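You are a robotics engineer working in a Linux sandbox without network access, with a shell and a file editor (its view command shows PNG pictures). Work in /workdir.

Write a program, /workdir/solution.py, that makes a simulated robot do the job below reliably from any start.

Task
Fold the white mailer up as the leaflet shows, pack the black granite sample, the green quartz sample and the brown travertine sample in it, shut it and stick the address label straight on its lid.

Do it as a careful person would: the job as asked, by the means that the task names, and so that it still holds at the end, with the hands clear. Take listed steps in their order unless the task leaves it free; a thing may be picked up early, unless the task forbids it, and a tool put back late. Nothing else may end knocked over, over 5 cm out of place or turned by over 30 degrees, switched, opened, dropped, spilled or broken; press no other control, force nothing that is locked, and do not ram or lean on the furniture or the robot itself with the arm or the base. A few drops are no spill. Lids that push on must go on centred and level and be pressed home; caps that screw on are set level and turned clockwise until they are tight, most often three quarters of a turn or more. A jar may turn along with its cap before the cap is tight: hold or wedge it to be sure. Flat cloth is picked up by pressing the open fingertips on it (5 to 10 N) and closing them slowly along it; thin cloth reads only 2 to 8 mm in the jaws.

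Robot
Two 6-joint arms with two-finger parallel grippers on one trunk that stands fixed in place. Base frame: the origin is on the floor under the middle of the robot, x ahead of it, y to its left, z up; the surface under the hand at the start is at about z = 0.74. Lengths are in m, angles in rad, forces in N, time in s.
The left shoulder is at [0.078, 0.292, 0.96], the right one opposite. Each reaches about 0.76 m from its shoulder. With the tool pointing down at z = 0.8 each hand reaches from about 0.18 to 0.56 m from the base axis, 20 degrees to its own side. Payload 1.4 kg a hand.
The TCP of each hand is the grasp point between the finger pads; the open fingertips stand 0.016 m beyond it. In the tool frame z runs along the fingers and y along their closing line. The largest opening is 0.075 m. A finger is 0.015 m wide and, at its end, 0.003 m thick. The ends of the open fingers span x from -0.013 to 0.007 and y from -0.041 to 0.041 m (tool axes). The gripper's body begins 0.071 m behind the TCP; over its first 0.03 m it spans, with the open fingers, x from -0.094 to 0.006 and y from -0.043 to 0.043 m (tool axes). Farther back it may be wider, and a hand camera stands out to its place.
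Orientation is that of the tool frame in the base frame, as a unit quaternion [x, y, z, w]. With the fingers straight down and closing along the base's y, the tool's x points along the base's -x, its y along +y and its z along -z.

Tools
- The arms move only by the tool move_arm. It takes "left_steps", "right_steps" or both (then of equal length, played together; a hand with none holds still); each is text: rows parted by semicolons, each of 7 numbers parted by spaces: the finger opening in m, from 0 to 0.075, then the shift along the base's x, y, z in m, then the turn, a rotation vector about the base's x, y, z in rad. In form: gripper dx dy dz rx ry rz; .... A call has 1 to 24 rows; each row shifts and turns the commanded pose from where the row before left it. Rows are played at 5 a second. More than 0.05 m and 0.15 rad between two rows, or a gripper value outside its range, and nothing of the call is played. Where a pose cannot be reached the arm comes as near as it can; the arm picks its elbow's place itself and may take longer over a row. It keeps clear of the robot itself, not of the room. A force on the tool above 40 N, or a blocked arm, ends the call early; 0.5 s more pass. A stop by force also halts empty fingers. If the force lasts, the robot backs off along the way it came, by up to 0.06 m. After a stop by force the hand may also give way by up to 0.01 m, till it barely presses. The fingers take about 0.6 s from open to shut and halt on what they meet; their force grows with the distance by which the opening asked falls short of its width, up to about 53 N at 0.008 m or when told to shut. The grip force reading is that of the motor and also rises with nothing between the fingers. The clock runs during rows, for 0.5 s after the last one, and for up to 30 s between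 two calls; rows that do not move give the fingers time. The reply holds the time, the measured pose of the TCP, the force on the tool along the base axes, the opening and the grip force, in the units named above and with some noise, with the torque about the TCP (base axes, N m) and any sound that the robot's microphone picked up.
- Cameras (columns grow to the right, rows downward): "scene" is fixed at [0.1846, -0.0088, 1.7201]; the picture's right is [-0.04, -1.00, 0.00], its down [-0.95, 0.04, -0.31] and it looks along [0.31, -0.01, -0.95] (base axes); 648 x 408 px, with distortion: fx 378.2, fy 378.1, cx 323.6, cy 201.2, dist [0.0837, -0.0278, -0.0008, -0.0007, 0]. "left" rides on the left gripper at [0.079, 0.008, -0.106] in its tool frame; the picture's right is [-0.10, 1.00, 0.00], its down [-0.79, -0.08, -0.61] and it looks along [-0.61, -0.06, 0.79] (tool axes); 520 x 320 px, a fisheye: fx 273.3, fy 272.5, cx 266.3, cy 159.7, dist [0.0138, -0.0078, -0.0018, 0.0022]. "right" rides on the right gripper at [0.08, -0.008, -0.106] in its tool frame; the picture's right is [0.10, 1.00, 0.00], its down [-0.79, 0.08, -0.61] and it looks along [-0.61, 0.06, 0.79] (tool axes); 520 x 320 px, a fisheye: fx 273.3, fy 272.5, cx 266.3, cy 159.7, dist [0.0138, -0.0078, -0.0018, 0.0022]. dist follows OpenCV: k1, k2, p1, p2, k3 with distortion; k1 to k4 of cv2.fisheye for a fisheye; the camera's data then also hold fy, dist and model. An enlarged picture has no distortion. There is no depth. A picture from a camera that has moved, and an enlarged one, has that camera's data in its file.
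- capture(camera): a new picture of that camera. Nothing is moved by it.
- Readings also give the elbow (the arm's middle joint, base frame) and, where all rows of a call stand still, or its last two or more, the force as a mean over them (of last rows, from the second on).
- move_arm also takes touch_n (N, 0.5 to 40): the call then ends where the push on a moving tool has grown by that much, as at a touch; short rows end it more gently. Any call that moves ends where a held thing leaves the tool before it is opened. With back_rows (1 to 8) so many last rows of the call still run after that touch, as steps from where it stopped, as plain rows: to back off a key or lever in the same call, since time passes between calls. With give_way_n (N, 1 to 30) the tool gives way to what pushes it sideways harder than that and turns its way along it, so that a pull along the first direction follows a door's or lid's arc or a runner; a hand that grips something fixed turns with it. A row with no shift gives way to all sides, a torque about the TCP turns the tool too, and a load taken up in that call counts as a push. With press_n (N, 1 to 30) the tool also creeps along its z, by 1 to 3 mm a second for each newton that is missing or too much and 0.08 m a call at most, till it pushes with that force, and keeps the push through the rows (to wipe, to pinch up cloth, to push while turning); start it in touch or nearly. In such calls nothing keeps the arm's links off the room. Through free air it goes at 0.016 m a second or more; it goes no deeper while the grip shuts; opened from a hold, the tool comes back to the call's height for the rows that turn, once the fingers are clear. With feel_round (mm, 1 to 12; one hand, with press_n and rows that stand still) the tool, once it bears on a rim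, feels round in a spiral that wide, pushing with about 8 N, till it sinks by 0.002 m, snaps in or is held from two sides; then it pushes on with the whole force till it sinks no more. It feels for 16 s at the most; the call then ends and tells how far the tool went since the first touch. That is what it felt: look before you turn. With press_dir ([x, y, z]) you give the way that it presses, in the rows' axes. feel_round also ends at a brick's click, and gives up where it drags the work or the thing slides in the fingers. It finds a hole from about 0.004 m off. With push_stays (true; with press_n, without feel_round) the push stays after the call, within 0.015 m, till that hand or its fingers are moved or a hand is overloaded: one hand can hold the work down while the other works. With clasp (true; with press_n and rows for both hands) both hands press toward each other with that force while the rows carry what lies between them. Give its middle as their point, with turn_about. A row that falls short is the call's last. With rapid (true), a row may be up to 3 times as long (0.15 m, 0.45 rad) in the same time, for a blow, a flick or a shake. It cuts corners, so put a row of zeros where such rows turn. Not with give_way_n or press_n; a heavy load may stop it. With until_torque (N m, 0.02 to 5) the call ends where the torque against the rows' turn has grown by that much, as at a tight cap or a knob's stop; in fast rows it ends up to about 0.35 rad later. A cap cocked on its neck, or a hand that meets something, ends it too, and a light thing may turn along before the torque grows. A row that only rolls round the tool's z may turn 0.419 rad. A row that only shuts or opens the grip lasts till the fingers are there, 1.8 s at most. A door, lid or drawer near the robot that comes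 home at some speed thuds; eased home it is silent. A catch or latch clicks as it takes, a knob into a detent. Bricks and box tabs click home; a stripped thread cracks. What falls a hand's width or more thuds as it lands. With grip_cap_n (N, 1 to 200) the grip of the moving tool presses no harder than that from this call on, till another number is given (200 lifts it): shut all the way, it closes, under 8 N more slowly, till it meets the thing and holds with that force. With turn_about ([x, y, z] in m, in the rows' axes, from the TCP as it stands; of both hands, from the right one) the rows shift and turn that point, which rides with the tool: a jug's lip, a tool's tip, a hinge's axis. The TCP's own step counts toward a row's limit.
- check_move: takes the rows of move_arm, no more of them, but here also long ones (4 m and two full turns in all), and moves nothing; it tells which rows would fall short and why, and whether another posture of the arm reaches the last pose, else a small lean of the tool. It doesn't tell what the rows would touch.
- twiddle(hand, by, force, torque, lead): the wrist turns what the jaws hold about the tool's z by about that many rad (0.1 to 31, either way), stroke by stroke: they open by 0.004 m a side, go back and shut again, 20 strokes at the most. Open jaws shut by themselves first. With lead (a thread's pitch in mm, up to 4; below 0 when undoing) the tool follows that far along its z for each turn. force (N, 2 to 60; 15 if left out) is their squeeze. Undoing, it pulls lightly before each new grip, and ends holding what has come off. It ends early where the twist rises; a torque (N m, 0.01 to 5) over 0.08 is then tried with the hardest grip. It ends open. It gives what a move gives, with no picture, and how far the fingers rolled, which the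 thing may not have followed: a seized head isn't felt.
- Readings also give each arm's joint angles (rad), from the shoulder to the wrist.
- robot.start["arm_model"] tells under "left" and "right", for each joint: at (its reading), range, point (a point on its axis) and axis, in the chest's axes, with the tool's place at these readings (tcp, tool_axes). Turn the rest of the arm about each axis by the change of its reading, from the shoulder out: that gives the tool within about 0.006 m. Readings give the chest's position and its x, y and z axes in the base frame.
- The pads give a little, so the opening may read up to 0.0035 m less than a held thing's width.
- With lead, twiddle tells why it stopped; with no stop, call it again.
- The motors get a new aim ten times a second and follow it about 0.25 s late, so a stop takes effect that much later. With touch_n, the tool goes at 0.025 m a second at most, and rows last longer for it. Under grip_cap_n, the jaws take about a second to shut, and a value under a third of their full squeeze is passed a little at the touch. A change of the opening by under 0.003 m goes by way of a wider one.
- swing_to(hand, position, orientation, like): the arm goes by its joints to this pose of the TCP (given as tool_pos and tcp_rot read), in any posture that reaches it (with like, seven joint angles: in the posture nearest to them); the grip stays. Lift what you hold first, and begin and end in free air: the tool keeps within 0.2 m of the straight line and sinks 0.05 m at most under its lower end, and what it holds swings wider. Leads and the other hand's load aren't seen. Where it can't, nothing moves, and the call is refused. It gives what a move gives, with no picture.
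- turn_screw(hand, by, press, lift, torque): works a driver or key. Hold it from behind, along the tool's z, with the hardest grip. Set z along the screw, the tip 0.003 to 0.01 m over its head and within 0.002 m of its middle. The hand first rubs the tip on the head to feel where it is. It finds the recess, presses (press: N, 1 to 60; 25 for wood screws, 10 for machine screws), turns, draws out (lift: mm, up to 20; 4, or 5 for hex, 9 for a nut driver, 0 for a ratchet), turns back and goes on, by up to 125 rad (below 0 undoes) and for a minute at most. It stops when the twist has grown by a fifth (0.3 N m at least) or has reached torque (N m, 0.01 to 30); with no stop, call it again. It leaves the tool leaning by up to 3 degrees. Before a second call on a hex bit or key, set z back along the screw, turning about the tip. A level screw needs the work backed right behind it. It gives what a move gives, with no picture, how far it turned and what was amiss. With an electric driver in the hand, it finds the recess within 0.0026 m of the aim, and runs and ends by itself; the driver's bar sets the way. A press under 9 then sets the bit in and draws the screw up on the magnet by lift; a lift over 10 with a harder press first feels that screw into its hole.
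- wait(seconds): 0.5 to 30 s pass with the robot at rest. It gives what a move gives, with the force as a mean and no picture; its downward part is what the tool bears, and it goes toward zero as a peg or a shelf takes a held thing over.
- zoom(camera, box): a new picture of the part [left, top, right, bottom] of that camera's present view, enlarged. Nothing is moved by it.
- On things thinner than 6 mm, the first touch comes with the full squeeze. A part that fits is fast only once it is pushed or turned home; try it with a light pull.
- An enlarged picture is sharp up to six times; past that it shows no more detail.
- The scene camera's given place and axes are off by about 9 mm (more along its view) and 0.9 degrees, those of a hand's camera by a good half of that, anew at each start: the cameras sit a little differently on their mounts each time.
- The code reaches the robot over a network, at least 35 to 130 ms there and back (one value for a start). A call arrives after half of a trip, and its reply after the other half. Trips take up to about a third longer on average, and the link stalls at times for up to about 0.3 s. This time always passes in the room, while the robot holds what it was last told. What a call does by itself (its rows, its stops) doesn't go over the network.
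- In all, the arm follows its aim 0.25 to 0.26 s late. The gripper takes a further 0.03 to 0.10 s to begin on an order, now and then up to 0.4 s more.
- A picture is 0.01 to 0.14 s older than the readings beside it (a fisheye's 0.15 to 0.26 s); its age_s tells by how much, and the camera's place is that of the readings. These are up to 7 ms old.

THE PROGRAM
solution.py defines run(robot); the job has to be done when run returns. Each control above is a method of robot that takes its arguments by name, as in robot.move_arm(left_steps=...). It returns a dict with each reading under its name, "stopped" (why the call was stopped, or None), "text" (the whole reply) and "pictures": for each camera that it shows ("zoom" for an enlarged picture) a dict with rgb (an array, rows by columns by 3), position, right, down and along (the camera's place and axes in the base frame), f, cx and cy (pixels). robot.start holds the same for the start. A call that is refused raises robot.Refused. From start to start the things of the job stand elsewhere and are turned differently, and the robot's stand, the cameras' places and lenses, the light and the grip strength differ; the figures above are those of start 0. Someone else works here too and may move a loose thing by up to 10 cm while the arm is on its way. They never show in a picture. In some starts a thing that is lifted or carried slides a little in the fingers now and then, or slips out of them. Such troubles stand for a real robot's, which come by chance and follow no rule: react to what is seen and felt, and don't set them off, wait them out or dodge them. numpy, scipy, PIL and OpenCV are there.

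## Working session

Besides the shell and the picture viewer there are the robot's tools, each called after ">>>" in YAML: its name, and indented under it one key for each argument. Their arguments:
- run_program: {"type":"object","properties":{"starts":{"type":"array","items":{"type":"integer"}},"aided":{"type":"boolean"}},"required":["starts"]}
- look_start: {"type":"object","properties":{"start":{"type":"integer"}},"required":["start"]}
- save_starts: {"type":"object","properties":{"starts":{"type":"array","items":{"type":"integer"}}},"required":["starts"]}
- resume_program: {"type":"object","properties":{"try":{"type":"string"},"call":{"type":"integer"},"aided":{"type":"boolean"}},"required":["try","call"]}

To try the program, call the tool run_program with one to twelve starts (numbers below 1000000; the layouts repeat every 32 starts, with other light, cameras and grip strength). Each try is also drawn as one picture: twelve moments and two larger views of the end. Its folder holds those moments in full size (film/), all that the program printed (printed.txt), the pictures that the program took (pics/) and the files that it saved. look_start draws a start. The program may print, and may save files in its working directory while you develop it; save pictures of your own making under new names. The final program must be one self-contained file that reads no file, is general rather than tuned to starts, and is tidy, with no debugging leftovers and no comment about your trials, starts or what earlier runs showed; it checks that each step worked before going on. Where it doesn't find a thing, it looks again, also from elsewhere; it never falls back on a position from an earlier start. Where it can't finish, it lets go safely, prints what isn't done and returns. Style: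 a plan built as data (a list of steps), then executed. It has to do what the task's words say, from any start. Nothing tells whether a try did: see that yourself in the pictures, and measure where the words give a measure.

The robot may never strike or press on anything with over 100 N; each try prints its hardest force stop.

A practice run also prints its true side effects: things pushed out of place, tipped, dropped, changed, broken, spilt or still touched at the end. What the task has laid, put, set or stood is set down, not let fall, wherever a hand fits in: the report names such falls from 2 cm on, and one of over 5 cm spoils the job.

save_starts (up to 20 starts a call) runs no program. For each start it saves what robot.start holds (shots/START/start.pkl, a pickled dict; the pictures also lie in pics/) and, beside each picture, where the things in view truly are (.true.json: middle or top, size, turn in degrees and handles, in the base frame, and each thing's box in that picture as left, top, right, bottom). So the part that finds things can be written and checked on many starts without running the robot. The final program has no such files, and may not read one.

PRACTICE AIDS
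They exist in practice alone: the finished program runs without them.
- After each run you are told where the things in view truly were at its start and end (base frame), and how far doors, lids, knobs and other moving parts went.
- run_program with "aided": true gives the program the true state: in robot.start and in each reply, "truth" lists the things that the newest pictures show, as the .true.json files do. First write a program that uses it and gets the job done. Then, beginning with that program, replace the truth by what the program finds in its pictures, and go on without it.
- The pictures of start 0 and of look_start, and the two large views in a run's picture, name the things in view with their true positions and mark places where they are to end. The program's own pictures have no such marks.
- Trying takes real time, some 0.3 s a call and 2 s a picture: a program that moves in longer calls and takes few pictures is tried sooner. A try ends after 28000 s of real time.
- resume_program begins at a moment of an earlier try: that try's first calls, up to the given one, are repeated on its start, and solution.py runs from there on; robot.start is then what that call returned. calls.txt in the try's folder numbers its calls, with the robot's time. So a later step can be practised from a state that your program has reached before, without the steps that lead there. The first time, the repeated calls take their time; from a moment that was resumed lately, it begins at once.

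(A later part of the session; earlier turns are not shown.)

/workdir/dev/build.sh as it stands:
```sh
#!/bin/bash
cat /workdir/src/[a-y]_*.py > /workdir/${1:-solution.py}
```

>>> run_program:
  starts: [176,181,182,184,194,198,196,175,177,178,189,190]
  aided: false

```text
start 176: the program ran to its end; ended at 1149 s after 757 calls; force stops 0; side effects: none; picture: runs/106_start176/film.png
truly, at the start (base frame, m): white mailer middle [0.381, 0.068, 0.741], turned -132.0 degrees; black granite sample middle [0.296, 0.322, 0.748], turned -125.0 degrees; white mailer inside top [0.384, 0.066, 0.743], turned -132.0 degrees; green quartz sample middle [0.404, 0.341, 0.748], turned 33.0 degrees; brown travertine sample middle [0.498, 0.313, 0.748], turned -80.0 degrees; address label middle [0.456, -0.216, 0.8], turned -90.0 degrees; white mailer left front ear middle [0.383, 0.206, 0.741], turned to -0.0 degrees (shut 90.0, open 0.0); white mailer left wall top middle [0.489, 0.189, 0.741], turned to 0.0 degrees (shut 90.0, open 0.0); white mailer left inner wall middle [0.515, 0.219, 0.741], turned to 0.0 degrees (shut 90.0, open 0.0); white mailer left outer wall middle [0.461, 0.159, 0.741], turned to -0.0 degrees (shut 90.0, open 0.0); white mailer front wall middle [0.313, 0.129, 0.741], turned to 0.0 degrees (shut 90.0, open 0.0); label feeder middle [0.492, -0.216, 0.77], turned -90.0 degrees; white mailer left back ear middle [0.517, 0.086, 0.741], turned to 0.0 degrees (shut 90.0, open 0.0); white mailer right front ear middle [0.244, 0.051, 0.741], turned to -0.0 degrees (shut 90.0, open 0.0); white mailer right lid wing middle [0.449, -0.126, 0.741], turned to 0.0 degrees (shut 90.0, open 0.0); white mailer right inner wall middle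 [0.246, -0.082, 0.741], turned to 0.0 degrees (shut 90.0, open 0.0)
truly, at the end (base frame, m): white mailer middle [0.433, 0.075, 0.741], turned -90.0 degrees; address label middle [0.433, 0.058, 0.816], turned -91.0 degrees; white mailer left wall top middle [0.433, 0.155, 0.817], turned to 80.8 degrees (shut 90.0, open 0.0); label feeder middle [0.492, -0.216, 0.77], turned -91.0 degrees; white mailer left front ear middle [0.4, 0.155, 0.78], turned to 89.5 degrees (shut 90.0, open 0.0); white mailer left outer wall middle [0.433, 0.158, 0.779], turned to 89.7 degrees (shut 90.0, open 0.0); white mailer left inner wall middle [0.433, 0.151, 0.781], turned to 98.6 degrees (shut 90.0, open 0.0); white mailer left lid wing middle [0.441, 0.147, 0.786], turned to 89.2 degrees (shut 90.0, open 0.0); white mailer left back ear middle [0.465, 0.155, 0.779], turned to 89.5 degrees (shut 90.0, open 0.0); white mailer front wall middle [0.375, 0.075, 0.778], turned to 84.2 degrees (shut 90.0, open 0.0); white mailer tuck flap middle [0.384, 0.075, 0.778], turned to 83.9 degrees (shut 90.0, open 0.0); white mailer lid middle [0.438, 0.075, 0.814], turned to 95.3 degrees (shut 90.0, open 0.0)
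truly, parts that move: white mailer left front ear turns from 90 (shut) to 0 (open) degrees: -0 at the start, -4 to 157.1 on the way, 89.5 at the end; white mailer left wall top turns from 90 (shut) to 0 (open) degrees: 0 at the start, -11.6 to 93.7 on the way, 80.8 at the end; white mailer left inner wall turns from 90 (shut) to 0 (open) degrees: 0 at the start, -12.1 to 111.4 on the way, 98.6 at the end; white mailer left outer wall turns from 90 (shut) to 0 (open) degrees: -0 at the start, -6.9 to 90.3 on the way, 89.7 at the end; white mailer front wall turns from 90 (shut) to 0 (open) degrees: 0 at the start, 0 to 132.3 on the way, 84.2 at the end; white mailer left back ear turns from 90 (shut) to 0 (open) degrees: 0 at the start, -1.3 to 150.3 on the way, 89.5 at the end; white mailer right front ear turns from 90 (shut) to 0 (open) degrees: -0 at the start, -0 to 137.8 on the way, 89.4 at the end; white mailer right lid wing turns from 90 (shut) to 0 (open) degrees: 0 at the start, -0.6 to 94.7 on the way, 89.2 at the end

start 181: the program ran to its end; ended at 1160 s after 739 calls; force stops 0; side effects: none; picture: runs/106_start181/film.png
truly, at the start (base frame, m): white mailer middle [0.364, 0.072, 0.741], turned -107.0 degrees; black granite sample middle [0.421, 0.36, 0.748], turned -171.0 degrees; white mailer inside top [0.368, 0.071, 0.743], turned -107.0 degrees; green quartz sample middle [0.577, 0.276, 0.748], turned 5.0 degrees; brown travertine sample middle [0.531, 0.36, 0.748], turned 132.0 degrees; address label middle [0.491, -0.204, 0.8], turned -75.0 degrees; white mailer right front ear middle [0.248, -0.002, 0.741], turned to -0.0 degrees (shut 90.0, open 0.0); white mailer right outer wall middle [0.33, -0.044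, 0.741], turned to -0.0 degrees (shut 90.0, open 0.0); white mailer left front ear middle [0.307, 0.197, 0.741], turned to -0.0 degrees (shut 90.0, open 0.0); white mailer right wall top middle [0.318, -0.083, 0.741], turned to 0.0 degrees (shut 90.0, open 0.0); white mailer front wall middle [0.277, 0.098, 0.741], turned to -0.0 degrees (shut 90.0, open 0.0); white mailer right inner wall middle [0.307, -0.122, 0.741], turned to 0.0 degrees (shut 90.0, open 0.0); white mailer left wall top middle [0.41, 0.227, 0.741], turned to 0.0 degrees (shut 90.0, open 0.0); white mailer left inner wall middle [0.421, 0.266, 0.741], turned to 0.0 degrees (shut 90.0, open 0.0); white mailer left outer wall middle [0.398, 0.188, 0.741], turned to -0.0 degrees (shut 90.0, open 0.0); white mailer right back ear middle [0.421, -0.053, 0.741], turned to 0.0 degrees (shut 90.0, open 0.0)
truly, at the end (base frame, m): white mailer middle [0.447, 0.06, 0.741], turned -84.0 degrees; address label middle [0.446, 0.039, 0.815], turned -81.0 degrees; white mailer left wall top middle [0.438, 0.14, 0.817], turned to 88.7 degrees (shut 90.0, open 0.0); white mailer left front ear middle [0.404, 0.136, 0.78], turned to 89.4 degrees (shut 90.0, open 0.0); white mailer left outer wall middle [0.438, 0.143, 0.779], turned to 89.6 degrees (shut 90.0, open 0.0); white mailer left inner wall middle [0.439, 0.136, 0.78], turned to 90.8 degrees (shut 90.0, open 0.0); white mailer left lid wing middle [0.448, 0.133, 0.786], turned to 89.2 degrees (shut 90.0, open 0.0); white mailer left back ear middle [0.471, 0.143, 0.779], turned to 89.4 degrees (shut 90.0, open 0.0); label feeder middle [0.525, -0.195, 0.77], turned -75.0 degrees; white mailer front wall middle [0.389, 0.054, 0.778], turned to 83.7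 degrees (shut 90.0, open 0.0); white mailer lid middle [0.454, 0.061, 0.814], turned to 96.7 degrees (shut 90.0, open 0.0); white mailer tuck flap middle [0.399, 0.055, 0.778], turned to 82.3 degrees (shut 90.0, open 0.0)
truly, parts that move: white mailer right front ear turns from 90 (shut) to 0 (open) degrees: -0 at the start, -0 to 138.8 on the way, 89.4 at the end; white mailer right outer wall turns from 90 (shut) to 0 (open) degrees: -0 at the start, -0 to 91.4 on the way, 89.6 at the end; white mailer left front ear turns from 90 (shut) to 0 (open) degrees: -0 at the start, -0 to 156 on the way, 89.4 at the end; white mailer right wall top turns from 90 (shut) to 0 (open) degrees: 0 at the start, 0 to 98.2 on the way, 86.6 at the end; white mailer front wall turns from 90 (shut) to 0 (open) degrees: -0 at the start, -0.3 to 133 on the way, 83.7 at the end; white mailer right inner wall turns from 90 (shut) to 0 (open) degrees: 0 at the start, 0 to 112.1 on the way, 92.8 at the end; white mailer left wall top turns from 90 (shut) to 0 (open) degrees: 0 at the start, -11.7 to 92.2 on the way, 88.7 at the end; white mailer left inner wall turns from 90 (shut) to 0 (open) degrees: 0 at the start, -12.2 to 111.3 on the way, 90.8 at the end

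start 182: the program ran to its end; ended at 1083 s after 657 calls; force stops 0; side effects: none; picture: runs/106_start182/film.png
truly, at the start (base frame, m): white mailer middle [0.349, -0.029, 0.741], turned -84.0 degrees; black granite sample middle [0.231, 0.171, 0.748], turned 36.0 degrees; white mailer inside top [0.353, -0.029, 0.743], turned -84.0 degrees; green quartz sample middle [0.439, 0.231, 0.748], turned -71.0 degrees; brown travertine sample middle [0.586, 0.187, 0.748], turned -57.0 degrees; address label middle [0.467, -0.244, 0.8], turned -115.0 degrees; white mailer front wall middle [0.258, -0.039, 0.741], turned to -0.0 degrees (shut 90.0, open 0.0); white mailer right outer wall middle [0.362, -0.149, 0.741], turned to -0.0 degrees (shut 90.0, open 0.0); white mailer right front ear middle [0.271, -0.142, 0.741], turned to -0.0 degrees (shut 90.0, open 0.0); white mailer right wall top middle [0.367, -0.19, 0.741], turned to 0.0 degrees (shut 90.0, open 0.0); white mailer back wall middle [0.44, -0.019, 0.741], turned to -0.0 degrees (shut 90.0, open 0.0); white mailer right back ear middle [0.45, -0.122, 0.741], turned to 0.0 degrees (shut 90.0, open 0.0); white mailer left front ear middle [0.248, 0.064, 0.741], turned to -0.0 degrees (shut 90.0, open 0.0); white mailer left outer wall middle [0.336, 0.091, 0.741], turned to -0.0 degrees (shut 90.0, open 0.0); white mailer right inner wall middle [0.371, -0.23, 0.741], turned to 0.0 degrees (shut 90.0, open 0.0); white mailer left wall top middle [0.331, 0.132, 0.741], turned to 0.0 degrees (shut 90.0, open 0.0)
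truly, at the end (base frame, m): white mailer middle [0.438, 0.069, 0.741], turned -88.0 degrees; address label middle [0.434, 0.046, 0.815], turned -87.0 degrees; label feeder middle [0.5, -0.259, 0.77], turned -115.0 degrees; white mailer left wall top middle [0.434, 0.149, 0.817], turned to 90.1 degrees (shut 90.0, open 0.0); white mailer left front ear middle [0.401, 0.147, 0.78], turned to 89.4 degrees (shut 90.0, open 0.0); white mailer left outer wall middle [0.434, 0.152, 0.779], turned to 89.6 degrees (shut 90.0, open 0.0); white mailer left inner wall middle [0.435, 0.145, 0.78], turned to 89.3 degrees (shut 90.0, open 0.0); white mailer left lid wing middle [0.444, 0.141, 0.786], turned to 89.2 degrees (shut 90.0, open 0.0); white mailer left back ear middle [0.467, 0.15, 0.779], turned to 89.5 degrees (shut 90.0, open 0.0); white mailer front wall middle [0.38, 0.066, 0.778], turned to 85.0 degrees (shut 90.0, open 0.0); white mailer tuck flap middle [0.389, 0.067, 0.778], turned to 82.6 degrees (shut 90.0, open 0.0); white mailer lid middle [0.444, 0.069, 0.814], turned to 96.5 degrees (shut 90.0, open 0.0); white mailer back wall middle [0.494, 0.071, 0.779], turned to 86.0 degrees (shut 90.0, open 0.0)
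truly, parts that move: white mailer front wall turns from 90 (shut) to 0 (open) degrees: -0 at the start, -0 to 133.1 on the way, 85 at the end; white mailer right outer wall turns from 90 (shut) to 0 (open) degrees: -0 at the start, -0.1 to 90.3 on the way, 89.6 at the end; white mailer right front ear turns from 90 (shut) to 0 (open) degrees: -0 at the start, -0 to 133.4 on the way, 89.4 at the end; white mailer right wall top turns from 90 (shut) to 0 (open) degrees: 0 at the start, 0 to 98.3 on the way, 83.8 at the end; white mailer back wall turns from 90 (shut) to 0 (open) degrees: -0 at the start, -0.6 to 127.4 on the way, 86 at the end; white mailer right back ear turns from 90 (shut) to 0 (open) degrees: 0 at the start, -0.1 to 137.7 on the way, 89.5 at the end; white mailer left front ear turns from 90 (shut) to 0 (open) degrees: -0 at the start, -0 to 155.7 on the way, 89.4 at the end; white mailer left outer wall turns from 90 (shut) to 0 (open) degrees: -0 at the start, -6.8 to 90.5 on the way, 89.6 at the end

start 184: the program ran to its end; ended at 951 s after 589 calls; force stops 0; side effects: none; picture: runs/106_start184/film.png
truly, at the start (base frame, m): white mailer middle [0.435, 0.068, 0.741], turned -106.0 degrees; black granite sample middle [0.539, 0.314, 0.748], turned 67.0 degrees; white mailer inside top [0.439, 0.066, 0.743], turned -106.0 degrees; green quartz sample middle [0.399, 0.267, 0.748], turned 136.0 degrees; brown travertine sample middle [0.586, 0.221, 0.748], turned -13.0 degrees; address label middle [0.621, -0.183, 0.8], turned -115.0 degrees; white mailer right front ear middle [0.32, -0.007, 0.741], turned to -0.0 degrees (shut 90.0, open 0.0); white mailer right outer wall middle [0.401, -0.049, 0.741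], turned to -0.0 degrees (shut 90.0, open 0.0); white mailer right wall top middle [0.39, -0.088, 0.741], turned to 0.0 degrees (shut 90.0, open 0.0); white mailer front wall middle [0.348, 0.093, 0.741], turned to -0.0 degrees (shut 90.0, open 0.0); white mailer left front ear middle [0.378, 0.193, 0.741], turned to -0.0 degrees (shut 90.0, open 0.0); white mailer right inner wall middle [0.379, -0.126, 0.741], turned to 0.0 degrees (shut 90.0, open 0.0); white mailer left outer wall middle [0.469, 0.184, 0.741], turned to -0.0 degrees (shut 90.0, open 0.0); white mailer left wall top middle [0.48, 0.223, 0.741], turned to 0.0 degrees (shut 90.0, open 0.0); white mailer left inner wall middle [0.492, 0.262, 0.741], turned to 0.0 degrees (shut 90.0, open 0.0); white mailer right back ear middle [0.493, -0.057, 0.741], turned to 0.0 degrees (shut 90.0, open 0.0)
truly, at the end (base frame, m): white mailer middle [0.447, 0.062, 0.741], turned -84.0 degrees; address label middle [0.448, 0.041, 0.815], turned -83.0 degrees; white mailer left wall top middle [0.439, 0.141, 0.816], turned to 90.5 degrees (shut 90.0, open 0.0); white mailer left front ear middle [0.405, 0.138, 0.78], turned to 89.4 degrees (shut 90.0, open 0.0); white mailer left outer wall middle [0.439, 0.145, 0.779], turned to 89.6 degrees (shut 90.0, open 0.0); white mailer left inner wall middle [0.439, 0.138, 0.78], turned to 89.0 degrees (shut 90.0, open 0.0); white mailer left lid wing middle [0.45, 0.135, 0.786], turned to 89.2 degrees (shut 90.0, open 0.0); white mailer left back ear middle [0.472, 0.145, 0.78], turned to 89.4 degrees (shut 90.0, open 0.0); white mailer front wall middle [0.389, 0.056, 0.778], turned to 84.2 degrees (shut 90.0, open 0.0); white mailer tuck flap middle [0.4, 0.057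, 0.778], turned to 81.5 degrees (shut 90.0, open 0.0); white mailer lid middle [0.455, 0.062, 0.814], turned to 97.4 degrees (shut 90.0, open 0.0)
truly, parts that move: white mailer right front ear turns from 90 (shut) to 0 (open) degrees: -0 at the start, -0 to 136.1 on the way, 89.4 at the end; white mailer right outer wall turns from 90 (shut) to 0 (open) degrees: -0 at the start, -6.8 to 91.8 on the way, 89.6 at the end; white mailer right wall top turns from 90 (shut) to 0 (open) degrees: 0 at the start, -11.4 to 98 on the way, 89.9 at the end; white mailer front wall turns from 90 (shut) to 0 (open) degrees: -0 at the start, -0 to 132.2 on the way, 84.2 at the end; white mailer left front ear turns from 90 (shut) to 0 (open) degrees: -0 at the start, -0 to 155.6 on the way, 89.4 at the end; white mailer right inner wall turns from 90 (shut) to 0 (open) degrees: 0 at the start, -11.9 to 111.5 on the way, 89.6 at the end; white mailer left outer wall turns from 90 (shut) to 0 (open) degrees: -0 at the start, -0 to 90.4 on the way, 89.6 at the end; white mailer left wall top turns from 90 (shut) to 0 (open) degrees: 0 at the start, 0 to 94.2 on the way, 90.5 at the end

start 194: the program ran to its end; ended at 1055 s after 668 calls; force stops 0; side effects: none; picture: runs/106_start194/film.png
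truly, at the start (base frame, m): white mailer middle [0.311, 0.075, 0.741], turned -110.0 degrees; black granite sample middle [0.271, 0.342, 0.748], turned -167.0 degrees; white mailer inside top [0.315, 0.074, 0.743], turned -110.0 degrees; green quartz sample middle [0.495, 0.332, 0.748], turned -171.0 degrees; brown travertine sample middle [0.365, 0.357, 0.748], turned 14.0 degrees; address label middle [0.493, -0.184, 0.8], turned -110.0 degrees; white mailer left inner wall middle [0.381, 0.265, 0.741], turned to 0.0 degrees (shut 90.0, open 0.0); white mailer left wall top middle [0.367, 0.227, 0.741], turned to 0.0 degrees (shut 90.0, open 0.0); white mailer left outer wall middle [0.353, 0.189, 0.741], turned to -0.0 degrees (shut 90.0, open 0.0); white mailer left front ear middle [0.263, 0.204, 0.741], turned to -0.0 degrees (shut 90.0, open 0.0); white mailer right outer wall middle [0.27, -0.038, 0.741], turned to -0.0 degrees (shut 90.0, open 0.0); white mailer right wall top middle [0.256, -0.077, 0.741], turned to 0.0 degrees (shut 90.0, open 0.0); white mailer right front ear middle [0.191, 0.009, 0.741], turned to -0.0 degrees (shut 90.0, open 0.0); white mailer right back ear middle [0.36, -0.053, 0.741], turned to 0.0 degrees (shut 90.0, open 0.0); white mailer right inner wall middle [0.242, -0.114, 0.741], turned to 0.0 degrees (shut 90.0, open 0.0); white mailer front wall middle [0.226, 0.107, 0.741], turned to -0.0 degrees (shut 90.0, open 0.0)
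truly, at the end (base frame, m): white mailer middle [0.437, 0.066, 0.741], turned -93.0 degrees; address label middle [0.434, 0.047, 0.816], turned -94.0 degrees; white mailer left wall top middle [0.441, 0.146, 0.817], turned to 79.5 degrees (shut 90.0, open 0.0); white mailer left front ear middle [0.407, 0.148, 0.78], turned to 89.5 degrees (shut 90.0, open 0.0); white mailer left outer wall middle [0.441, 0.149, 0.779], turned to 89.7 degrees (shut 90.0, open 0.0); white mailer left inner wall middle [0.441, 0.142, 0.781], turned to 99.9 degrees (shut 90.0, open 0.0); white mailer left lid wing middle [0.448, 0.138, 0.786], turned to 89.2 degrees (shut 90.0, open 0.0); white mailer left back ear middle [0.473, 0.144, 0.779], turned to 89.5 degrees (shut 90.0, open 0.0); label feeder middle [0.526, -0.196, 0.77], turned -110.0 degrees; white mailer front wall middle [0.379, 0.069, 0.778], turned to 83.4 degrees (shut 90.0, open 0.0); white mailer tuck flap middle [0.388, 0.069, 0.778], turned to 83.6 degrees (shut 90.0, open 0.0); white mailer lid middle [0.443, 0.066, 0.814], turned to 95.5 degrees (shut 90.0, open 0.0)
truly, parts that move: white mailer left inner wall turns from 90 (shut) to 0 (open) degrees: 0 at the start, -12 to 112 on the way, 99.9 at the end; white mailer left wall top turns from 90 (shut) to 0 (open) degrees: 0 at the start, -11.6 to 91.2 on the way, 79.5 at the end; white mailer left outer wall turns from 90 (shut) to 0 (open) degrees: -0 at the start, -7.7 to 90.5 on the way, 89.7 at the end; white mailer left front ear turns from 90 (shut) to 0 (open) degrees: -0 at the start, -0 to 156.9 on the way, 89.5 at the end; white mailer right outer wall turns from 90 (shut) to 0 (open) degrees: -0 at the start, -0.3 to 90.9 on the way, 89.6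 at the end; white mailer right wall top turns from 90 (shut) to 0 (open) degrees: 0 at the start, 0 to 98 on the way, 86.5 at the end; white mailer right front ear turns from 90 (shut) to 0 (open) degrees: -0 at the start, -0 to 137.8 on the way, 89.4 at the end; white mailer right back ear turns from 90 (shut) to 0 (open) degrees: 0 at the start, 0 to 134.1 on the way, 89.5 at the end

start 198: the program ran to its end; ended at 1082 s after 673 calls; force stops 0; side effects: none; picture: runs/106_start198/film.png
truly, at the start (base frame, m): white mailer middle [0.32, 0.008, 0.741], turned -87.0 degrees; black granite sample middle [0.232, 0.29, 0.748], turned 50.0 degrees; white mailer inside top [0.324, 0.008, 0.743], turned -87.0 degrees; green quartz sample middle [0.506, 0.253, 0.748], turned -10.0 degrees; brown travertine sample middle [0.363, 0.306, 0.748], turned 4.0 degrees; address label middle [0.436, -0.209, 0.8], turned -68.0 degrees; white mailer left inner wall middle [0.309, 0.21, 0.741], turned to 0.0 degrees (shut 90.0, open 0.0); white mailer left wall top middle [0.311, 0.169, 0.741], turned to 0.0 degrees (shut 90.0, open 0.0); white mailer left outer wall middle [0.314, 0.129, 0.741], turned to -0.0 degrees (shut 90.0, open 0.0); white mailer left back ear middle [0.405, 0.116, 0.741], turned to 0.0 degrees (shut 90.0, open 0.0); white mailer right front ear middle [0.236, -0.101, 0.741], turned to -0.0 degrees (shut 90.0, open 0.0); white mailer left front ear middle [0.225, 0.107, 0.741], turned to -0.0 degrees (shut 90.0, open 0.0); white mailer right outer wall middle [0.327, -0.113, 0.741], turned to -0.0 degrees (shut 90.0, open 0.0); white mailer front wall middle [0.229, 0.003, 0.741], turned to -0.0 degrees (shut 90.0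, open 0.0); white mailer right wall top middle [0.329, -0.154, 0.741], turned to 0.0 degrees (shut 90.0, open 0.0); white mailer right inner wall middle [0.331, -0.194, 0.741], turned to 0.0 degrees (shut 90.0, open 0.0)
truly, at the end (base frame, m): white mailer middle [0.431, 0.07, 0.741], turned -85.0 degrees; address label middle [0.428, 0.051, 0.815], turned -85.0 degrees; label feeder middle [0.469, -0.196, 0.77], turned -68.0 degrees; white mailer left wall top middle [0.424, 0.15, 0.817], turned to 88.7 degrees (shut 90.0, open 0.0); white mailer left front ear middle [0.39, 0.147, 0.78], turned to 89.4 degrees (shut 90.0, open 0.0); white mailer left outer wall middle [0.424, 0.153, 0.779], turned to 89.6 degrees (shut 90.0, open 0.0); white mailer left inner wall middle [0.424, 0.146, 0.78], turned to 90.8 degrees (shut 90.0, open 0.0); white mailer left lid wing middle [0.435, 0.143, 0.786], turned to 89.2 degrees (shut 90.0, open 0.0); white mailer left back ear middle [0.457, 0.152, 0.78], turned to 89.4 degrees (shut 90.0, open 0.0); white mailer front wall middle [0.373, 0.065, 0.778], turned to 83.9 degrees (shut 90.0, open 0.0); white mailer tuck flap middle [0.383, 0.066, 0.778], turned to 81.4 degrees (shut 90.0, open 0.0); white mailer lid middle [0.439, 0.07, 0.814], turned to 97.6 degrees (shut 90.0, open 0.0)
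truly, parts that move: white mailer left inner wall turns from 90 (shut) to 0 (open) degrees: 0 at the start, -3.9 to 111.6 on the way, 90.8 at the end; white mailer left wall top turns from 90 (shut) to 0 (open) degrees: 0 at the start, -3.2 to 93.2 on the way, 88.7 at the end; white mailer left outer wall turns from 90 (shut) to 0 (open) degrees: -0 at the start, -0.6 to 90.4 on the way, 89.6 at the end; white mailer left back ear turns from 90 (shut) to 0 (open) degrees: 0 at the start, 0 to 152.9 on the way, 89.4 at the end; white mailer right front ear turns from 90 (shut) to 0 (open) degrees: -0 at the start, -0.8 to 137.8 on the way, 89.4 at the end; white mailer left front ear turns from 90 (shut) to 0 (open) degrees: -0 at the start, -0 to 156.6 on the way, 89.4 at the end; white mailer right outer wall turns from 90 (shut) to 0 (open) degrees: -0 at the start, -6.7 to 92.1 on the way, 89.6 at the end; white mailer front wall turns from 90 (shut) to 0 (open) degrees: -0 at the start, -0 to 130.9 on the way, 83.9 at the end

start 196: the program ran to its end; ended at 1105 s after 715 calls; force stops 0; side effects: none; picture: runs/106_start196/film.png
truly, at the start (base frame, m): white mailer middle [0.436, 0.118, 0.741], turned -158.0 degrees; black granite sample middle [0.342, 0.319, 0.748], turned 144.0 degrees; white mailer inside top [0.437, 0.114, 0.743], turned -158.0 degrees; green quartz sample middle [0.502, 0.363, 0.748], turned 91.0 degrees; brown travertine sample middle [0.637, 0.343, 0.748], turned -83.0 degrees; address label middle [0.455, -0.218, 0.8], turned -103.0 degrees; white mailer right inner wall middle [0.249, 0.042, 0.741], turned to 0.0 degrees (shut 90.0, open 0.0); white mailer right wall top middle [0.286, 0.057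, 0.741], turned to 0.0 degrees (shut 90.0, open 0.0); white mailer right outer wall middle [0.324, 0.072, 0.741], turned to -0.0 degrees (shut 90.0, open 0.0); white mailer right back ear middle [0.373, -0.005, 0.741], turned to 0.0 degrees (shut 90.0, open 0.0); white mailer right front ear middle [0.305, 0.162, 0.741], turned to -0.0 degrees (shut 90.0, open 0.0); white mailer front wall middle [0.401, 0.202, 0.741], turned to 0.0 degrees (shut 90.0, open 0.0); white mailer right lid wing middle [0.412, -0.087, 0.741], turned to 0.0 degrees (shut 90.0, open 0.0); white mailer left front ear middle [0.498, 0.241, 0.741], turned to -0.0 degrees (shut 90.0, open 0.0); white mailer back wall middle [0.47, 0.033, 0.741], turned to -0.0 degrees (shut 90.0, open 0.0); white mailer lid middle [0.504, -0.05, 0.741], turned to -0.0 degrees (shut 90.0, open 0.0)
truly, at the end (base frame, m): white mailer middle [0.434, 0.067, 0.741], turned -91.0 degrees; address label middle [0.43, 0.047, 0.815], turned -91.0 degrees; label feeder middle [0.49, -0.226, 0.77], turned -103.0 degrees; white mailer left wall top middle [0.436, 0.148, 0.817], turned to 89.2 degrees (shut 90.0, open 0.0); white mailer left front ear middle [0.403, 0.148, 0.779], turned to 89.5 degrees (shut 90.0, open 0.0); white mailer left outer wall middle [0.436, 0.151, 0.779], turned to 89.6 degrees (shut 90.0, open 0.0); white mailer left inner wall middle [0.436, 0.144, 0.78], turned to 90.2 degrees (shut 90.0, open 0.0); white mailer left lid wing middle [0.443, 0.14, 0.786], turned to 89.2 degrees (shut 90.0, open 0.0); white mailer left back ear middle [0.468, 0.147, 0.779], turned to 89.5 degrees (shut 90.0, open 0.0); white mailer front wall middle [0.378, 0.068, 0.779], turned to 85.9 degrees (shut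 90.0, open 0.0); white mailer tuck flap middle [0.386, 0.068, 0.778], turned to 83.5 degrees (shut 90.0, open 0.0); white mailer lid middle [0.44, 0.067, 0.814], turned to 95.7 degrees (shut 90.0, open 0.0)
truly, parts that move: white mailer right inner wall turns from 90 (shut) to 0 (open) degrees: 0 at the start, -11.8 to 107 on the way, 97.3 at the end; white mailer right wall top turns from 90 (shut) to 0 (open) degrees: 0 at the start, -11.3 to 98.1 on the way, 82.1 at the end; white mailer right outer wall turns from 90 (shut) to 0 (open) degrees: -0 at the start, -6.7 to 91.4 on the way, 89.6 at the end; white mailer right back ear turns from 90 (shut) to 0 (open) degrees: 0 at the start, -1.4 to 134.2 on the way, 89.5 at the end; white mailer right front ear turns from 90 (shut) to 0 (open) degrees: -0 at the start, -0 to 136.5 on the way, 89.5 at the end; white mailer front wall turns from 90 (shut) to 0 (open) degrees: 0 at the start, 0 to 132.4 on the way, 85.9 at the end; white mailer right lid wing turns from 90 (shut) to 0 (open) degrees: 0 at the start, -0.4 to 94.4 on the way, 89.2 at the end; white mailer left front ear turns from 90 (shut) to 0 (open) degrees: -0 at the start, -0 to 159.8 on the way, 89.5 at the end

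start 175: the program ran to its end; ended at 1193 s after 787 calls; force stops 0; side effects: none; picture: runs/106_start175/film.png
truly, at the start (base frame, m): white mailer middle [0.539, -0.141, 0.741], turned 36.0 degrees; black granite sample middle [0.397, 0.21, 0.748], turned -18.0 degrees; white mailer inside top [0.536, -0.138, 0.743], turned 36.0 degrees; green quartz sample middle [0.499, 0.185, 0.748], turned 11.0 degrees; brown travertine sample middle [0.614, 0.116, 0.748], turned 175.0 degrees; address label middle [0.583, -0.346, 0.8], turned -93.0 degrees; white mailer left wall top middle [0.408, -0.236, 0.741], turned to 0.0 degrees (shut 90.0, open 0.0); white mailer left inner wall middle [0.375, -0.26, 0.741], turned to 0.0 degrees (shut 90.0, open 0.0); white mailer left outer wall middle [0.441, -0.212, 0.741], turned to -0.0 degrees (shut 90.0, open 0.0); white mailer left back ear middle [0.402, -0.129, 0.741], turned to 0.0 degrees (shut 90.0, open 0.0); white mailer left front ear middle [0.507, -0.275, 0.741], turned to -0.0 degrees (shut 90.0, open 0.0); white mailer left lid wing middle [0.352, -0.053, 0.741], turned to 0.0 degrees (shut 90.0, open 0.0); white mailer back wall middle [0.485, -0.067, 0.741], turned to -0.0 degrees (shut 90.0, open 0.0); white mailer front wall middle [0.592, -0.215, 0.741], turned to 0.0 degrees (shut 90.0, open 0.0); white mailer lid middle [0.432, 0.006, 0.741], turned to -0.0 degrees (shut 90.0, open 0.0); label feeder middle [0.619, -0.348, 0.77], turned -93.0 degrees
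truly, at the end (base frame, m): white mailer middle [0.438, 0.071, 0.741], turned -88.0 degrees; address label middle [0.436, 0.055, 0.815], turned -88.0 degrees; white mailer left wall top middle [0.436, 0.152, 0.817], turned to 88.0 degrees (shut 90.0, open 0.0); white mailer left front ear middle [0.403, 0.151, 0.78], turned to 89.4 degrees (shut 90.0, open 0.0); white mailer left outer wall middle [0.436, 0.155, 0.779], turned to 89.6 degrees (shut 90.0, open 0.0); white mailer left inner wall middle [0.436, 0.148, 0.78], turned to 91.5 degrees (shut 90.0, open 0.0); white mailer left lid wing middle [0.445, 0.144, 0.786], turned to 89.2 degrees (shut 90.0, open 0.0); label feeder middle [0.619, -0.348, 0.77], turned -93.0 degrees; white mailer left back ear middle [0.469, 0.152, 0.779], turned to 89.4 degrees (shut 90.0, open 0.0); white mailer front wall middle [0.381, 0.07, 0.778], turned to 84.5 degrees (shut 90.0, open 0.0); white mailer tuck flap middle [0.39, 0.07, 0.778], turned to 82.5 degrees (shut 90.0, open 0.0); white mailer lid middle [0.445, 0.072, 0.814], turned to 96.5 degrees (shut 90.0, open 0.0)
truly, parts that move: white mailer left wall top turns from 90 (shut) to 0 (open) degrees: 0 at the start, 0 to 95.2 on the way, 88 at the end; white mailer left inner wall turns from 90 (shut) to 0 (open) degrees: 0 at the start, 0 to 111.3 on the way, 91.5 at the end; white mailer left outer wall turns from 90 (shut) to 0 (open) degrees: -0 at the start, -0.1 to 90.5 on the way, 89.6 at the end; white mailer left back ear turns from 90 (shut) to 0 (open) degrees: 0 at the start, 0 to 151.8 on the way, 89.4 at the end; white mailer left front ear turns from 90 (shut) to 0 (open) degrees: -0 at the start, -0.1 to 158 on the way, 89.4 at the end; white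 mailer left lid wing turns from 90 (shut) to 0 (open) degrees: 0 at the start, -0.7 to 93.8 on the way, 89.2 at the end; white mailer back wall turns from 90 (shut) to 0 (open) degrees: -0 at the start, -0.6 to 126.6 on the way, 86 at the end; white mailer front wall turns from 90 (shut) to 0 (open) degrees: 0 at the start, -1.1 to 134.3 on the way, 84.5 at the end

start 177: the program ran to its end; ended at 1032 s after 657 calls; force stops 0; side effects: none; picture: runs/106_start177/film.png
truly, at the start (base frame, m): white mailer middle [0.358, -0.058, 0.741], turned -114.0 degrees; black granite sample middle [0.27, 0.217, 0.748], turned 46.0 degrees; white mailer inside top [0.362, -0.06, 0.743], turned -114.0 degrees; green quartz sample middle [0.472, 0.201, 0.748], turned -125.0 degrees; brown travertine sample middle [0.622, 0.114, 0.748], turned 18.0 degrees; address label middle [0.549, -0.371, 0.8], turned -80.0 degrees; white mailer left front ear middle [0.317, 0.073, 0.741], turned to -0.0 degrees (shut 90.0, open 0.0); white mailer right outer wall middle [0.31, -0.169, 0.741], turned to -0.0 degrees (shut 90.0, open 0.0); white mailer right back ear middle [0.399, -0.189, 0.741], turned to 0.0 degrees (shut 90.0, open 0.0); white mailer right wall top middle [0.294, -0.206, 0.741], turned to 0.0 degrees (shut 90.0, open 0.0); white mailer left outer wall middle [0.406, 0.053, 0.741], turned to -0.0 degrees (shut 90.0, open 0.0); white mailer left wall top middle [0.423, 0.09, 0.741], turned to 0.0 degrees (shut 90.0, open 0.0); white mailer back wall middle [0.442, -0.095, 0.741], turned to -0.0 degrees (shut 90.0, open 0.0); white mailer right inner wall middle [0.278, -0.243, 0.741], turned to 0.0 degrees (shut 90.0, open 0.0);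 white mailer left inner wall middle [0.439, 0.127, 0.741], turned to 0.0 degrees (shut 90.0, open 0.0); white mailer right front ear middle [0.234, -0.117, 0.741], turned to -0.0 degrees (shut 90.0, open 0.0)
truly, at the end (base frame, m): white mailer middle [0.43, 0.069, 0.741], turned -88.0 degrees; address label middle [0.426, 0.044, 0.815], turned -85.0 degrees; white mailer left wall top middle [0.427, 0.149, 0.817], turned to 84.2 degrees (shut 90.0, open 0.0); label feeder middle [0.584, -0.365, 0.77], turned -80.0 degrees; white mailer left front ear middle [0.394, 0.147, 0.779], turned to 89.5 degrees (shut 90.0, open 0.0); white mailer left outer wall middle [0.426, 0.152, 0.779], turned to 89.6 degrees (shut 90.0, open 0.0); white mailer left inner wall middle [0.427, 0.145, 0.78], turned to 95.3 degrees (shut 90.0, open 0.0); white mailer left lid wing middle [0.437, 0.141, 0.786], turned to 89.2 degrees (shut 90.0, open 0.0); white mailer left back ear middle [0.46, 0.15, 0.78], turned to 89.4 degrees (shut 90.0, open 0.0); white mailer front wall middle [0.373, 0.066, 0.779], turned to 85.5 degrees (shut 90.0, open 0.0); white mailer tuck flap middle [0.382, 0.067, 0.778], turned to 81.5 degrees (shut 90.0, open 0.0); white mailer lid middle [0.438, 0.069, 0.814], turned to 97.5 degrees (shut 90.0, open 0.0)
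truly, parts that move: white mailer left front ear turns from 90 (shut) to 0 (open) degrees: -0 at the start, -0 to 158.2 on the way, 89.5 at the end; white mailer right outer wall turns from 90 (shut) to 0 (open) degrees: -0 at the start, -6.9 to 90.5 on the way, 89.6 at the end; white mailer right back ear turns from 90 (shut) to 0 (open) degrees: 0 at the start, -1.2 to 132.3 on the way, 89.4 at the end; white mailer right wall top turns from 90 (shut) to 0 (open) degrees: 0 at the start, -11.4 to 98.2 on the way, 83.3 at the end; white mailer left outer wall turns from 90 (shut) to 0 (open) degrees: -0 at the start, -0 to 90.5 on the way, 89.6 at the end; white mailer left wall top turns from 90 (shut) to 0 (open) degrees: 0 at the start, -2.1 to 97.5 on the way, 84.2 at the end; white mailer back wall turns from 90 (shut) to 0 (open) degrees: -0 at the start, -0.6 to 127.5 on the way, 85 at the end; white mailer right inner wall turns from 90 (shut) to 0 (open) degrees: 0 at the start, -11.9 to 109.5 on the way, 96.1 at the end

start 178: the program ran to its end; ended at 1121 s after 710 calls; force stops 1, the hardest at 40 N; side effects: none; picture: runs/106_start178/film.png
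truly, at the start (base frame, m): white mailer middle [0.391, 0.032, 0.741], turned -102.0 degrees; black granite sample middle [0.327, 0.311, 0.748], turned 115.0 degrees; white mailer inside top [0.395, 0.031, 0.743], turned -102.0 degrees; green quartz sample middle [0.541, 0.268, 0.748], turned -73.0 degrees; brown travertine sample middle [0.279, 0.231, 0.748], turned -77.0 degrees; address label middle [0.521, -0.267, 0.8], turned -89.0 degrees; white mailer right front ear middle [0.281, -0.051, 0.741], turned to -0.0 degrees (shut 90.0, open 0.0); white mailer front wall middle [0.302, 0.051, 0.741], turned to -0.0 degrees (shut 90.0, open 0.0); white mailer right outer wall middle [0.366, -0.086, 0.741], turned to -0.0 degrees (shut 90.0, open 0.0); white mailer right wall top middle [0.357, -0.126, 0.741], turned to 0.0 degrees (shut 90.0, open 0.0); white mailer right inner wall middle [0.349, -0.166, 0.741], turned to 0.0 degrees (shut 90.0, open 0.0); white mailer left inner wall middle [0.432, 0.23, 0.741], turned to 0.0 degrees (shut 90.0, open 0.0); white mailer left front ear middle [0.324, 0.153, 0.741], turned to -0.0 degrees (shut 90.0, open 0.0); white mailer left wall top middle [0.424, 0.191, 0.741], turned to 0.0 degrees (shut 90.0, open 0.0); white mailer right back ear middle [0.457, -0.088, 0.741], turned to 0.0 degrees (shut 90.0, open 0.0); white mailer left outer wall middle [0.416, 0.151, 0.741], turned to -0.0 degrees (shut 90.0, open 0.0)
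truly, at the end (base frame, m): white mailer middle [0.424, 0.067, 0.741], turned -90.0 degrees; address label middle [0.423, 0.045, 0.815], turned -88.0 degrees; white mailer left wall top middle [0.424, 0.148, 0.817], turned to 88.7 degrees (shut 90.0, open 0.0); white mailer left front ear middle [0.391, 0.148, 0.78], turned to 89.4 degrees (shut 90.0, open 0.0); white mailer left outer wall middle [0.424, 0.151, 0.779], turned to 89.6 degrees (shut 90.0, open 0.0); white mailer left inner wall middle [0.424, 0.144, 0.78], turned to 90.7 degrees (shut 90.0, open 0.0); white mailer left lid wing middle [0.435, 0.14, 0.786], turned to 89.2 degrees (shut 90.0, open 0.0); label feeder middle [0.556, -0.267, 0.77], turned -89.0 degrees; white mailer left back ear middle [0.458, 0.147, 0.78], turned to 89.4 degrees (shut 90.0, open 0.0); white mailer front wall middle [0.367, 0.068, 0.778], turned to 84.9 degrees (shut 90.0, open 0.0); white mailer tuck flap middle [0.377, 0.067, 0.778], turned to 81.1 degrees (shut 90.0, open 0.0); white mailer lid middle [0.433, 0.067, 0.814], turned to 97.9 degrees (shut 90.0, open 0.0)
truly, parts that move: white mailer right front ear turns from 90 (shut) to 0 (open) degrees: -0 at the start, -0 to 139.7 on the way, 89.4 at the end; white mailer front wall turns from 90 (shut) to 0 (open) degrees: -0 at the start, -0.1 to 130.7 on the way, 84.9 at the end; white mailer right outer wall turns from 90 (shut) to 0 (open) degrees: -0 at the start, -6.7 to 92 on the way, 89.6 at the end; white mailer right wall top turns from 90 (shut) to 0 (open) degrees: 0 at the start, -11.2 to 98.5 on the way, 88.6 at the end; white mailer right inner wall turns from 90 (shut) to 0 (open) degrees: 0 at the start, -11.7 to 109.1 on the way, 90.8 at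 the end; white mailer left inner wall turns from 90 (shut) to 0 (open) degrees: 0 at the start, 0 to 111.7 on the way, 90.7 at the end; white mailer left front ear turns from 90 (shut) to 0 (open) degrees: -0 at the start, -0 to 158.9 on the way, 89.4 at the end; white mailer left wall top turns from 90 (shut) to 0 (open) degrees: 0 at the start, -0.1 to 96.4 on the way, 88.7 at the end

start 189: the program ran to its end; ended at 1008 s after 629 calls; force stops 0; side effects: none; picture: runs/106_start189/film.png
truly, at the start (base frame, m): white mailer middle [0.366, -0.07, 0.741], turned -107.0 degrees; black granite sample middle [0.393, 0.277, 0.748], turned -57.0 degrees; white mailer inside top [0.37, -0.071, 0.743], turned -107.0 degrees; green quartz sample middle [0.542, 0.203, 0.748], turned -90.0 degrees; brown travertine sample middle [0.321, 0.186, 0.748], turned -4.0 degrees; address label middle [0.628, -0.259, 0.8], turned -76.0 degrees; white mailer front wall middle [0.279, -0.044, 0.741], turned to -0.0 degrees (shut 90.0, open 0.0); white mailer right front ear middle [0.249, -0.143, 0.741], turned to -0.0 degrees (shut 90.0, open 0.0); white mailer right outer wall middle [0.33, -0.186, 0.741], turned to -0.0 degrees (shut 90.0, open 0.0); white mailer left front ear middle [0.31, 0.056, 0.741], turned to -0.0 degrees (shut 90.0, open 0.0); white mailer right wall top middle [0.319, -0.225, 0.741], turned to 0.0 degrees (shut 90.0, open 0.0); white mailer left outer wall middle [0.401, 0.046, 0.741], turned to -0.0 degrees (shut 90.0, open 0.0); white mailer back wall middle [0.453, -0.097, 0.741], turned to -0.0 degrees (shut 90.0, open 0.0); white mailer right inner wall middle [0.307, -0.263, 0.741], turned to 0.0 degrees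 (shut 90.0, open 0.0); white mailer right back ear middle [0.422, -0.196, 0.741], turned to 0.0 degrees (shut 90.0, open 0.0); white mailer left wall top middle [0.413, 0.085, 0.741], turned to 0.0 degrees (shut 90.0, open 0.0)
truly, at the end (base frame, m): white mailer middle [0.433, -0.065, 0.741], turned -95.0 degrees; address label middle [0.428, -0.084, 0.815], turned -96.0 degrees; white mailer right wall top middle [0.425, -0.145, 0.817], turned to 85.6 degrees (shut 90.0, open 0.0); white mailer right front ear middle [0.392, -0.142, 0.779], turned to 89.4 degrees (shut 90.0, open 0.0); white mailer right outer wall middle [0.425, -0.148, 0.779], turned to 89.6 degrees (shut 90.0, open 0.0); white mailer right inner wall middle [0.425, -0.141, 0.78], turned to 93.9 degrees (shut 90.0, open 0.0); white mailer right lid wing middle [0.435, -0.138, 0.786], turned to 89.1 degrees (shut 90.0, open 0.0); white mailer right back ear middle [0.457, -0.148, 0.779], turned to 89.4 degrees (shut 90.0, open 0.0); white mailer front wall middle [0.376, -0.06, 0.779], turned to 85.3 degrees (shut 90.0, open 0.0); white mailer tuck flap middle [0.385, -0.06, 0.778], turned to 82.2 degrees (shut 90.0, open 0.0); white mailer lid middle [0.44, -0.066, 0.814], turned to 96.9 degrees (shut 90.0, open 0.0)
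truly, parts that move: white mailer front wall turns from 90 (shut) to 0 (open) degrees: -0 at the start, -0.1 to 129.1 on the way, 85.3 at the end; white mailer right front ear turns from 90 (shut) to 0 (open) degrees: -0 at the start, -1 to 139.8 on the way, 89.4 at the end; white mailer right outer wall turns from 90 (shut) to 0 (open) degrees: -0 at the start, -12.6 to 91.9 on the way, 89.6 at the end; white mailer left front ear turns from 90 (shut) to 0 (open) degrees: -0 at the start, -0 to 159.2 on the way, 89.4 at the end; white mailer right wall top turns from 90 (shut) to 0 (open) degrees: 0 at the start, -11.3 to 99 on the way, 85.6 at the end; white mailer left outer wall turns from 90 (shut) to 0 (open) degrees: -0 at the start, -0.2 to 90.4 on the way, 89.6 at the end; white mailer back wall turns from 90 (shut) to 0 (open) degrees: -0 at the start, -0.8 to 127 on the way, 85.6 at the end; white mailer right inner wall turns from 90 (shut) to 0 (open) degrees: 0 at the start, -12.2 to 108 on the way, 93.9 at the end

start 190: the program ran to its end; ended at 1707 s after 1013 calls; force stops 0; side effects: none; picture: runs/106_start190/film.png
truly, at the start (base frame, m): white mailer middle [0.399, 0.052, 0.741], turned -92.0 degrees; black granite sample middle [0.28, 0.251, 0.748], turned -154.0 degrees; white mailer inside top [0.403, 0.052, 0.743], turned -92.0 degrees; green quartz sample middle [0.508, 0.278, 0.748], turned 76.0 degrees; brown travertine sample middle [0.608, 0.272, 0.748], turned 36.0 degrees; address label middle [0.502, -0.247, 0.8], turned -104.0 degrees; white mailer left inner wall middle [0.407, 0.254, 0.741], turned to 0.0 degrees (shut 90.0, open 0.0); white mailer left wall top middle [0.405, 0.214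, 0.741], turned to 0.0 degrees (shut 90.0, open 0.0); white mailer left front ear middle [0.313, 0.16, 0.741], turned to -0.0 degrees (shut 90.0, open 0.0); white mailer left outer wall middle [0.404, 0.173, 0.741], turned to -0.0 degrees (shut 90.0, open 0.0); label feeder middle [0.537, -0.256, 0.77], turned -104.0 degrees; white mailer left back ear middle [0.493, 0.153, 0.741], turned to 0.0 degrees (shut 90.0, open 0.0); white mailer front wall middle [0.308, 0.056, 0.741], turned to -0.0 degrees (shut 90.0, open 0.0); white mailer right inner wall middle [0.391, -0.149, 0.741], turned to 0.0 degrees (shut 90.0, open 0.0); white mailer back wall middle [0.491, 0.049, 0.741], turned to -0.0 degrees (shut 90.0, open 0.0); white mailer left lid wing middle [0.583, 0.145, 0.741], turned to 0.0 degrees (shut 90.0, open 0.0)
truly, at the end (base frame, m): white mailer middle [0.432, 0.06, 0.741], turned -84.0 degrees; address label middle [0.433, 0.042, 0.816], turned -83.0 degrees; white mailer left wall top middle [0.423, 0.14, 0.817], turned to 81.6 degrees (shut 90.0, open 0.0); label feeder middle [0.537, -0.256, 0.77], turned -104.0 degrees; white mailer left front ear middle [0.39, 0.136, 0.779], turned to 89.5 degrees (shut 90.0, open 0.0); white mailer left outer wall middle [0.422, 0.143, 0.779], turned to 89.6 degrees (shut 90.0, open 0.0); white mailer left inner wall middle [0.423, 0.136, 0.781], turned to 97.9 degrees (shut 90.0, open 0.0); white mailer left lid wing middle [0.436, 0.133, 0.786], turned to 89.1 degrees (shut 90.0, open 0.0); white mailer left back ear middle [0.457, 0.144, 0.78], turned to 89.4 degrees (shut 90.0, open 0.0); white mailer front wall middle [0.375, 0.054, 0.779], turned to 86.1 degrees (shut 90.0, open 0.0); white mailer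 lid middle [0.442, 0.061, 0.814], turned to 99.7 degrees (shut 90.0, open 0.0); white mailer tuck flap middle [0.386, 0.055, 0.778], turned to 79.1 degrees (shut 90.0, open 0.0)
truly, parts that move: white mailer left inner wall turns from 90 (shut) to 0 (open) degrees: 0 at the start, -11.7 to 109 on the way, 97.9 at the end; white mailer left wall top turns from 90 (shut) to 0 (open) degrees: 0 at the start, -11.2 to 98.9 on the way, 81.6 at the end; white mailer left front ear turns from 90 (shut) to 0 (open) degrees: -0 at the start, -0 to 160.9 on the way, 89.5 at the end; white mailer left outer wall turns from 90 (shut) to 0 (open) degrees: -0 at the start, -10.8 to 90.4 on the way, 89.6 at the end; white mailer left back ear turns from 90 (shut) to 0 (open) degrees: 0 at the start, 0 to 150.4 on the way, 89.4 at the end; white mailer front wall turns from 90 (shut) to 0 (open) degrees: -0 at the start, -0.6 to 132.7 on the way, 86.1 at the end; white mailer right inner wall turns from 90 (shut) to 0 (open) degrees: 0 at the start, 0 to 106.3 on the way, 97 at the end; white mailer back wall turns from 90 (shut) to 0 (open) degrees: -0 at the start, -0.8 to 127.1 on the way, 82.8 at the end
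```

```bash
cd /workdir; for d in runs/106_start*; do echo "$d $(grep -o 'wall[0-9]*' $d/log.txt | tail -1) $(tail -1 $d/printed.txt | cut -c1-80)"; grep -h "TROUBLE" $d/log.txt | cut -c1-175; done; ls -la --time-style=full-iso runs/106_start*/log.txt runs/106_start*/ck_030.pkl | awk '{print $7,$9}' | cut -c1-8,19-; dev/build.sh /../tmp/final.py; python3 -m pyflakes /tmp/final.py 2>&1 | head; grep -n "#" /tmp/final.py | grep -v "^[0-9]*:# ---"; head -24 /tmp/final.py; grep -n "open(\|print(\|pickle\|truth" /tmp/final.py
```

```text
runs/106_start175 wall3045 
runs/106_start176 wall3073 
runs/106_start177 wall2665 
runs/106_start178 wall2783 
[143 206s] TROUBLE stopped in row 4 (left hand): the force on the tool passed its limit at 40 N (the readings are from after the  fold_ends:2122 take_up:2034 hold_base:2000 be
[466 783s] TROUBLE the brown travertine sample cannot be gripped pack_stone:1911 pick_stone:1756 require:1361
runs/106_start181 wall2940 
[72 110s] TROUBLE a finger comes down on the black granite sample clear_stones:1872 park_stone:1827 pick_stone:1776
runs/106_start182 wall2730 
[62 100s] TROUBLE the left hand has missed the green quartz sample clear_stones:1872 park_stone:1827 pick_stone:1778 grip:529
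runs/106_start184 wall2412 
runs/106_start189 wall2708 
runs/106_start190 wall4068 
[418 733s] TROUBLE the green quartz sample cannot be gripped pack_stone:1911 pick_stone:1756 require:1361
[481 847s] TROUBLE the green quartz sample cannot be gripped pack_stone:1910 park_stone:1827 pick_stone:1756 require:1361
[560 994s] TROUBLE the green quartz sample does not stay in place pack_stone:1910 park_stone:1827 pick_stone:1767
[639 1142s] TROUBLE the green quartz sample does not stay in place pack_stone:1910 park_stone:1827 pick_stone:1767
[708 1285s] TROUBLE the green quartz sample cannot be gripped pack_stone:1910 park_stone:1827 pick_stone:1756 require:1361
runs/106_start194 wall2821 
[395 677s] TROUBLE the left hand has missed the black granite sample pack_stone:1910 park_stone:1827 pick_stone:1778 grip:529
runs/106_start196 wall2965 
runs/106_start198 wall2775 
14:41:50 runs/106_start175/ck_030.pkl
15:29:59 runs/106_start175/log.txt
14:39:06 runs/106_start176/ck_030.pkl
15:28:33 runs/106_start176/log.txt
14:41:53 runs/106_start177/ck_030.pkl
15:24:06 runs/106_start177/log.txt
14:44:18 runs/106_start178/ck_030.pkl
15:28:46 runs/106_start178/log.txt
14:45:00 runs/106_start181/ck_030.pkl
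15:31:43 runs/106_start181/log.txt
14:41:55 runs/106_start182/ck_030.pkl
15:25:03 runs/106_start182/log.txt
14:44:37 runs/106_start184/ck_030.pkl
15:22:58 runs/106_start184/log.txt
14:39:03 runs/106_start189/ck_030.pkl
15:22:27 runs/106_start189/log.txt
14:44:27 runs/106_start190/ck_030.pkl
15:50:14 runs/106_start190/log.txt
14:39:19 runs/106_start194/ck_030.pkl
15:24:35 runs/106_start194/log.txt
14:39:06 runs/106_start196/ck_030.pkl
15:26:46 runs/106_start196/log.txt
14:41:59 runs/106_start198/ck_030.pkl
15:26:00 runs/106_start198/log.txt
python3.13: No module named pyflakes
227:# Balls that cover a finger (y from its inner face), the rest of the hand and the arm's links.
1153:# Each is given for the right hand on a mailer at the origin; `placed` carries it over to either hand.
1528:LABEL_BERTH = 16  # card that brushes the label's sticky underside takes the label along
2567:# Each step: what it does, how often it is tried, and its actions with their arguments.
"""Folds the mailer, packs the three stone samples, shuts the lid and sticks the label on.

Lengths are in mm and angles in degrees; poses are 4 x 4 matrices.  A hand's pose is that of
the point between its fingertips.  The mailer's frame has u to the right and v toward the lid.
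"""
import re

import cv2
import numpy as np
from scipy import ndimage, optimize
from scipy.spatial import cKDTree
from scipy.spatial.transform import Rotation

L, R = "left", "right"
SIDE = {L: -1, R: 1}
OTHER = {L: R, R: L}
EX, EY, UP = np.eye(3)
TABLE = 740.0
CARD = 3.0
TIP = 16.0
WIDE = 75.0


# ---------------------------------------------------------------- geometry
2590:            print("Trouble with the step '%s': %s" % (what, trouble))
2599:            print("Not done: " + "; ".join(what for what, _, _ in PLAN[number:]))
2601:    print("The mailer is folded, packed, shut and labelled.")
```

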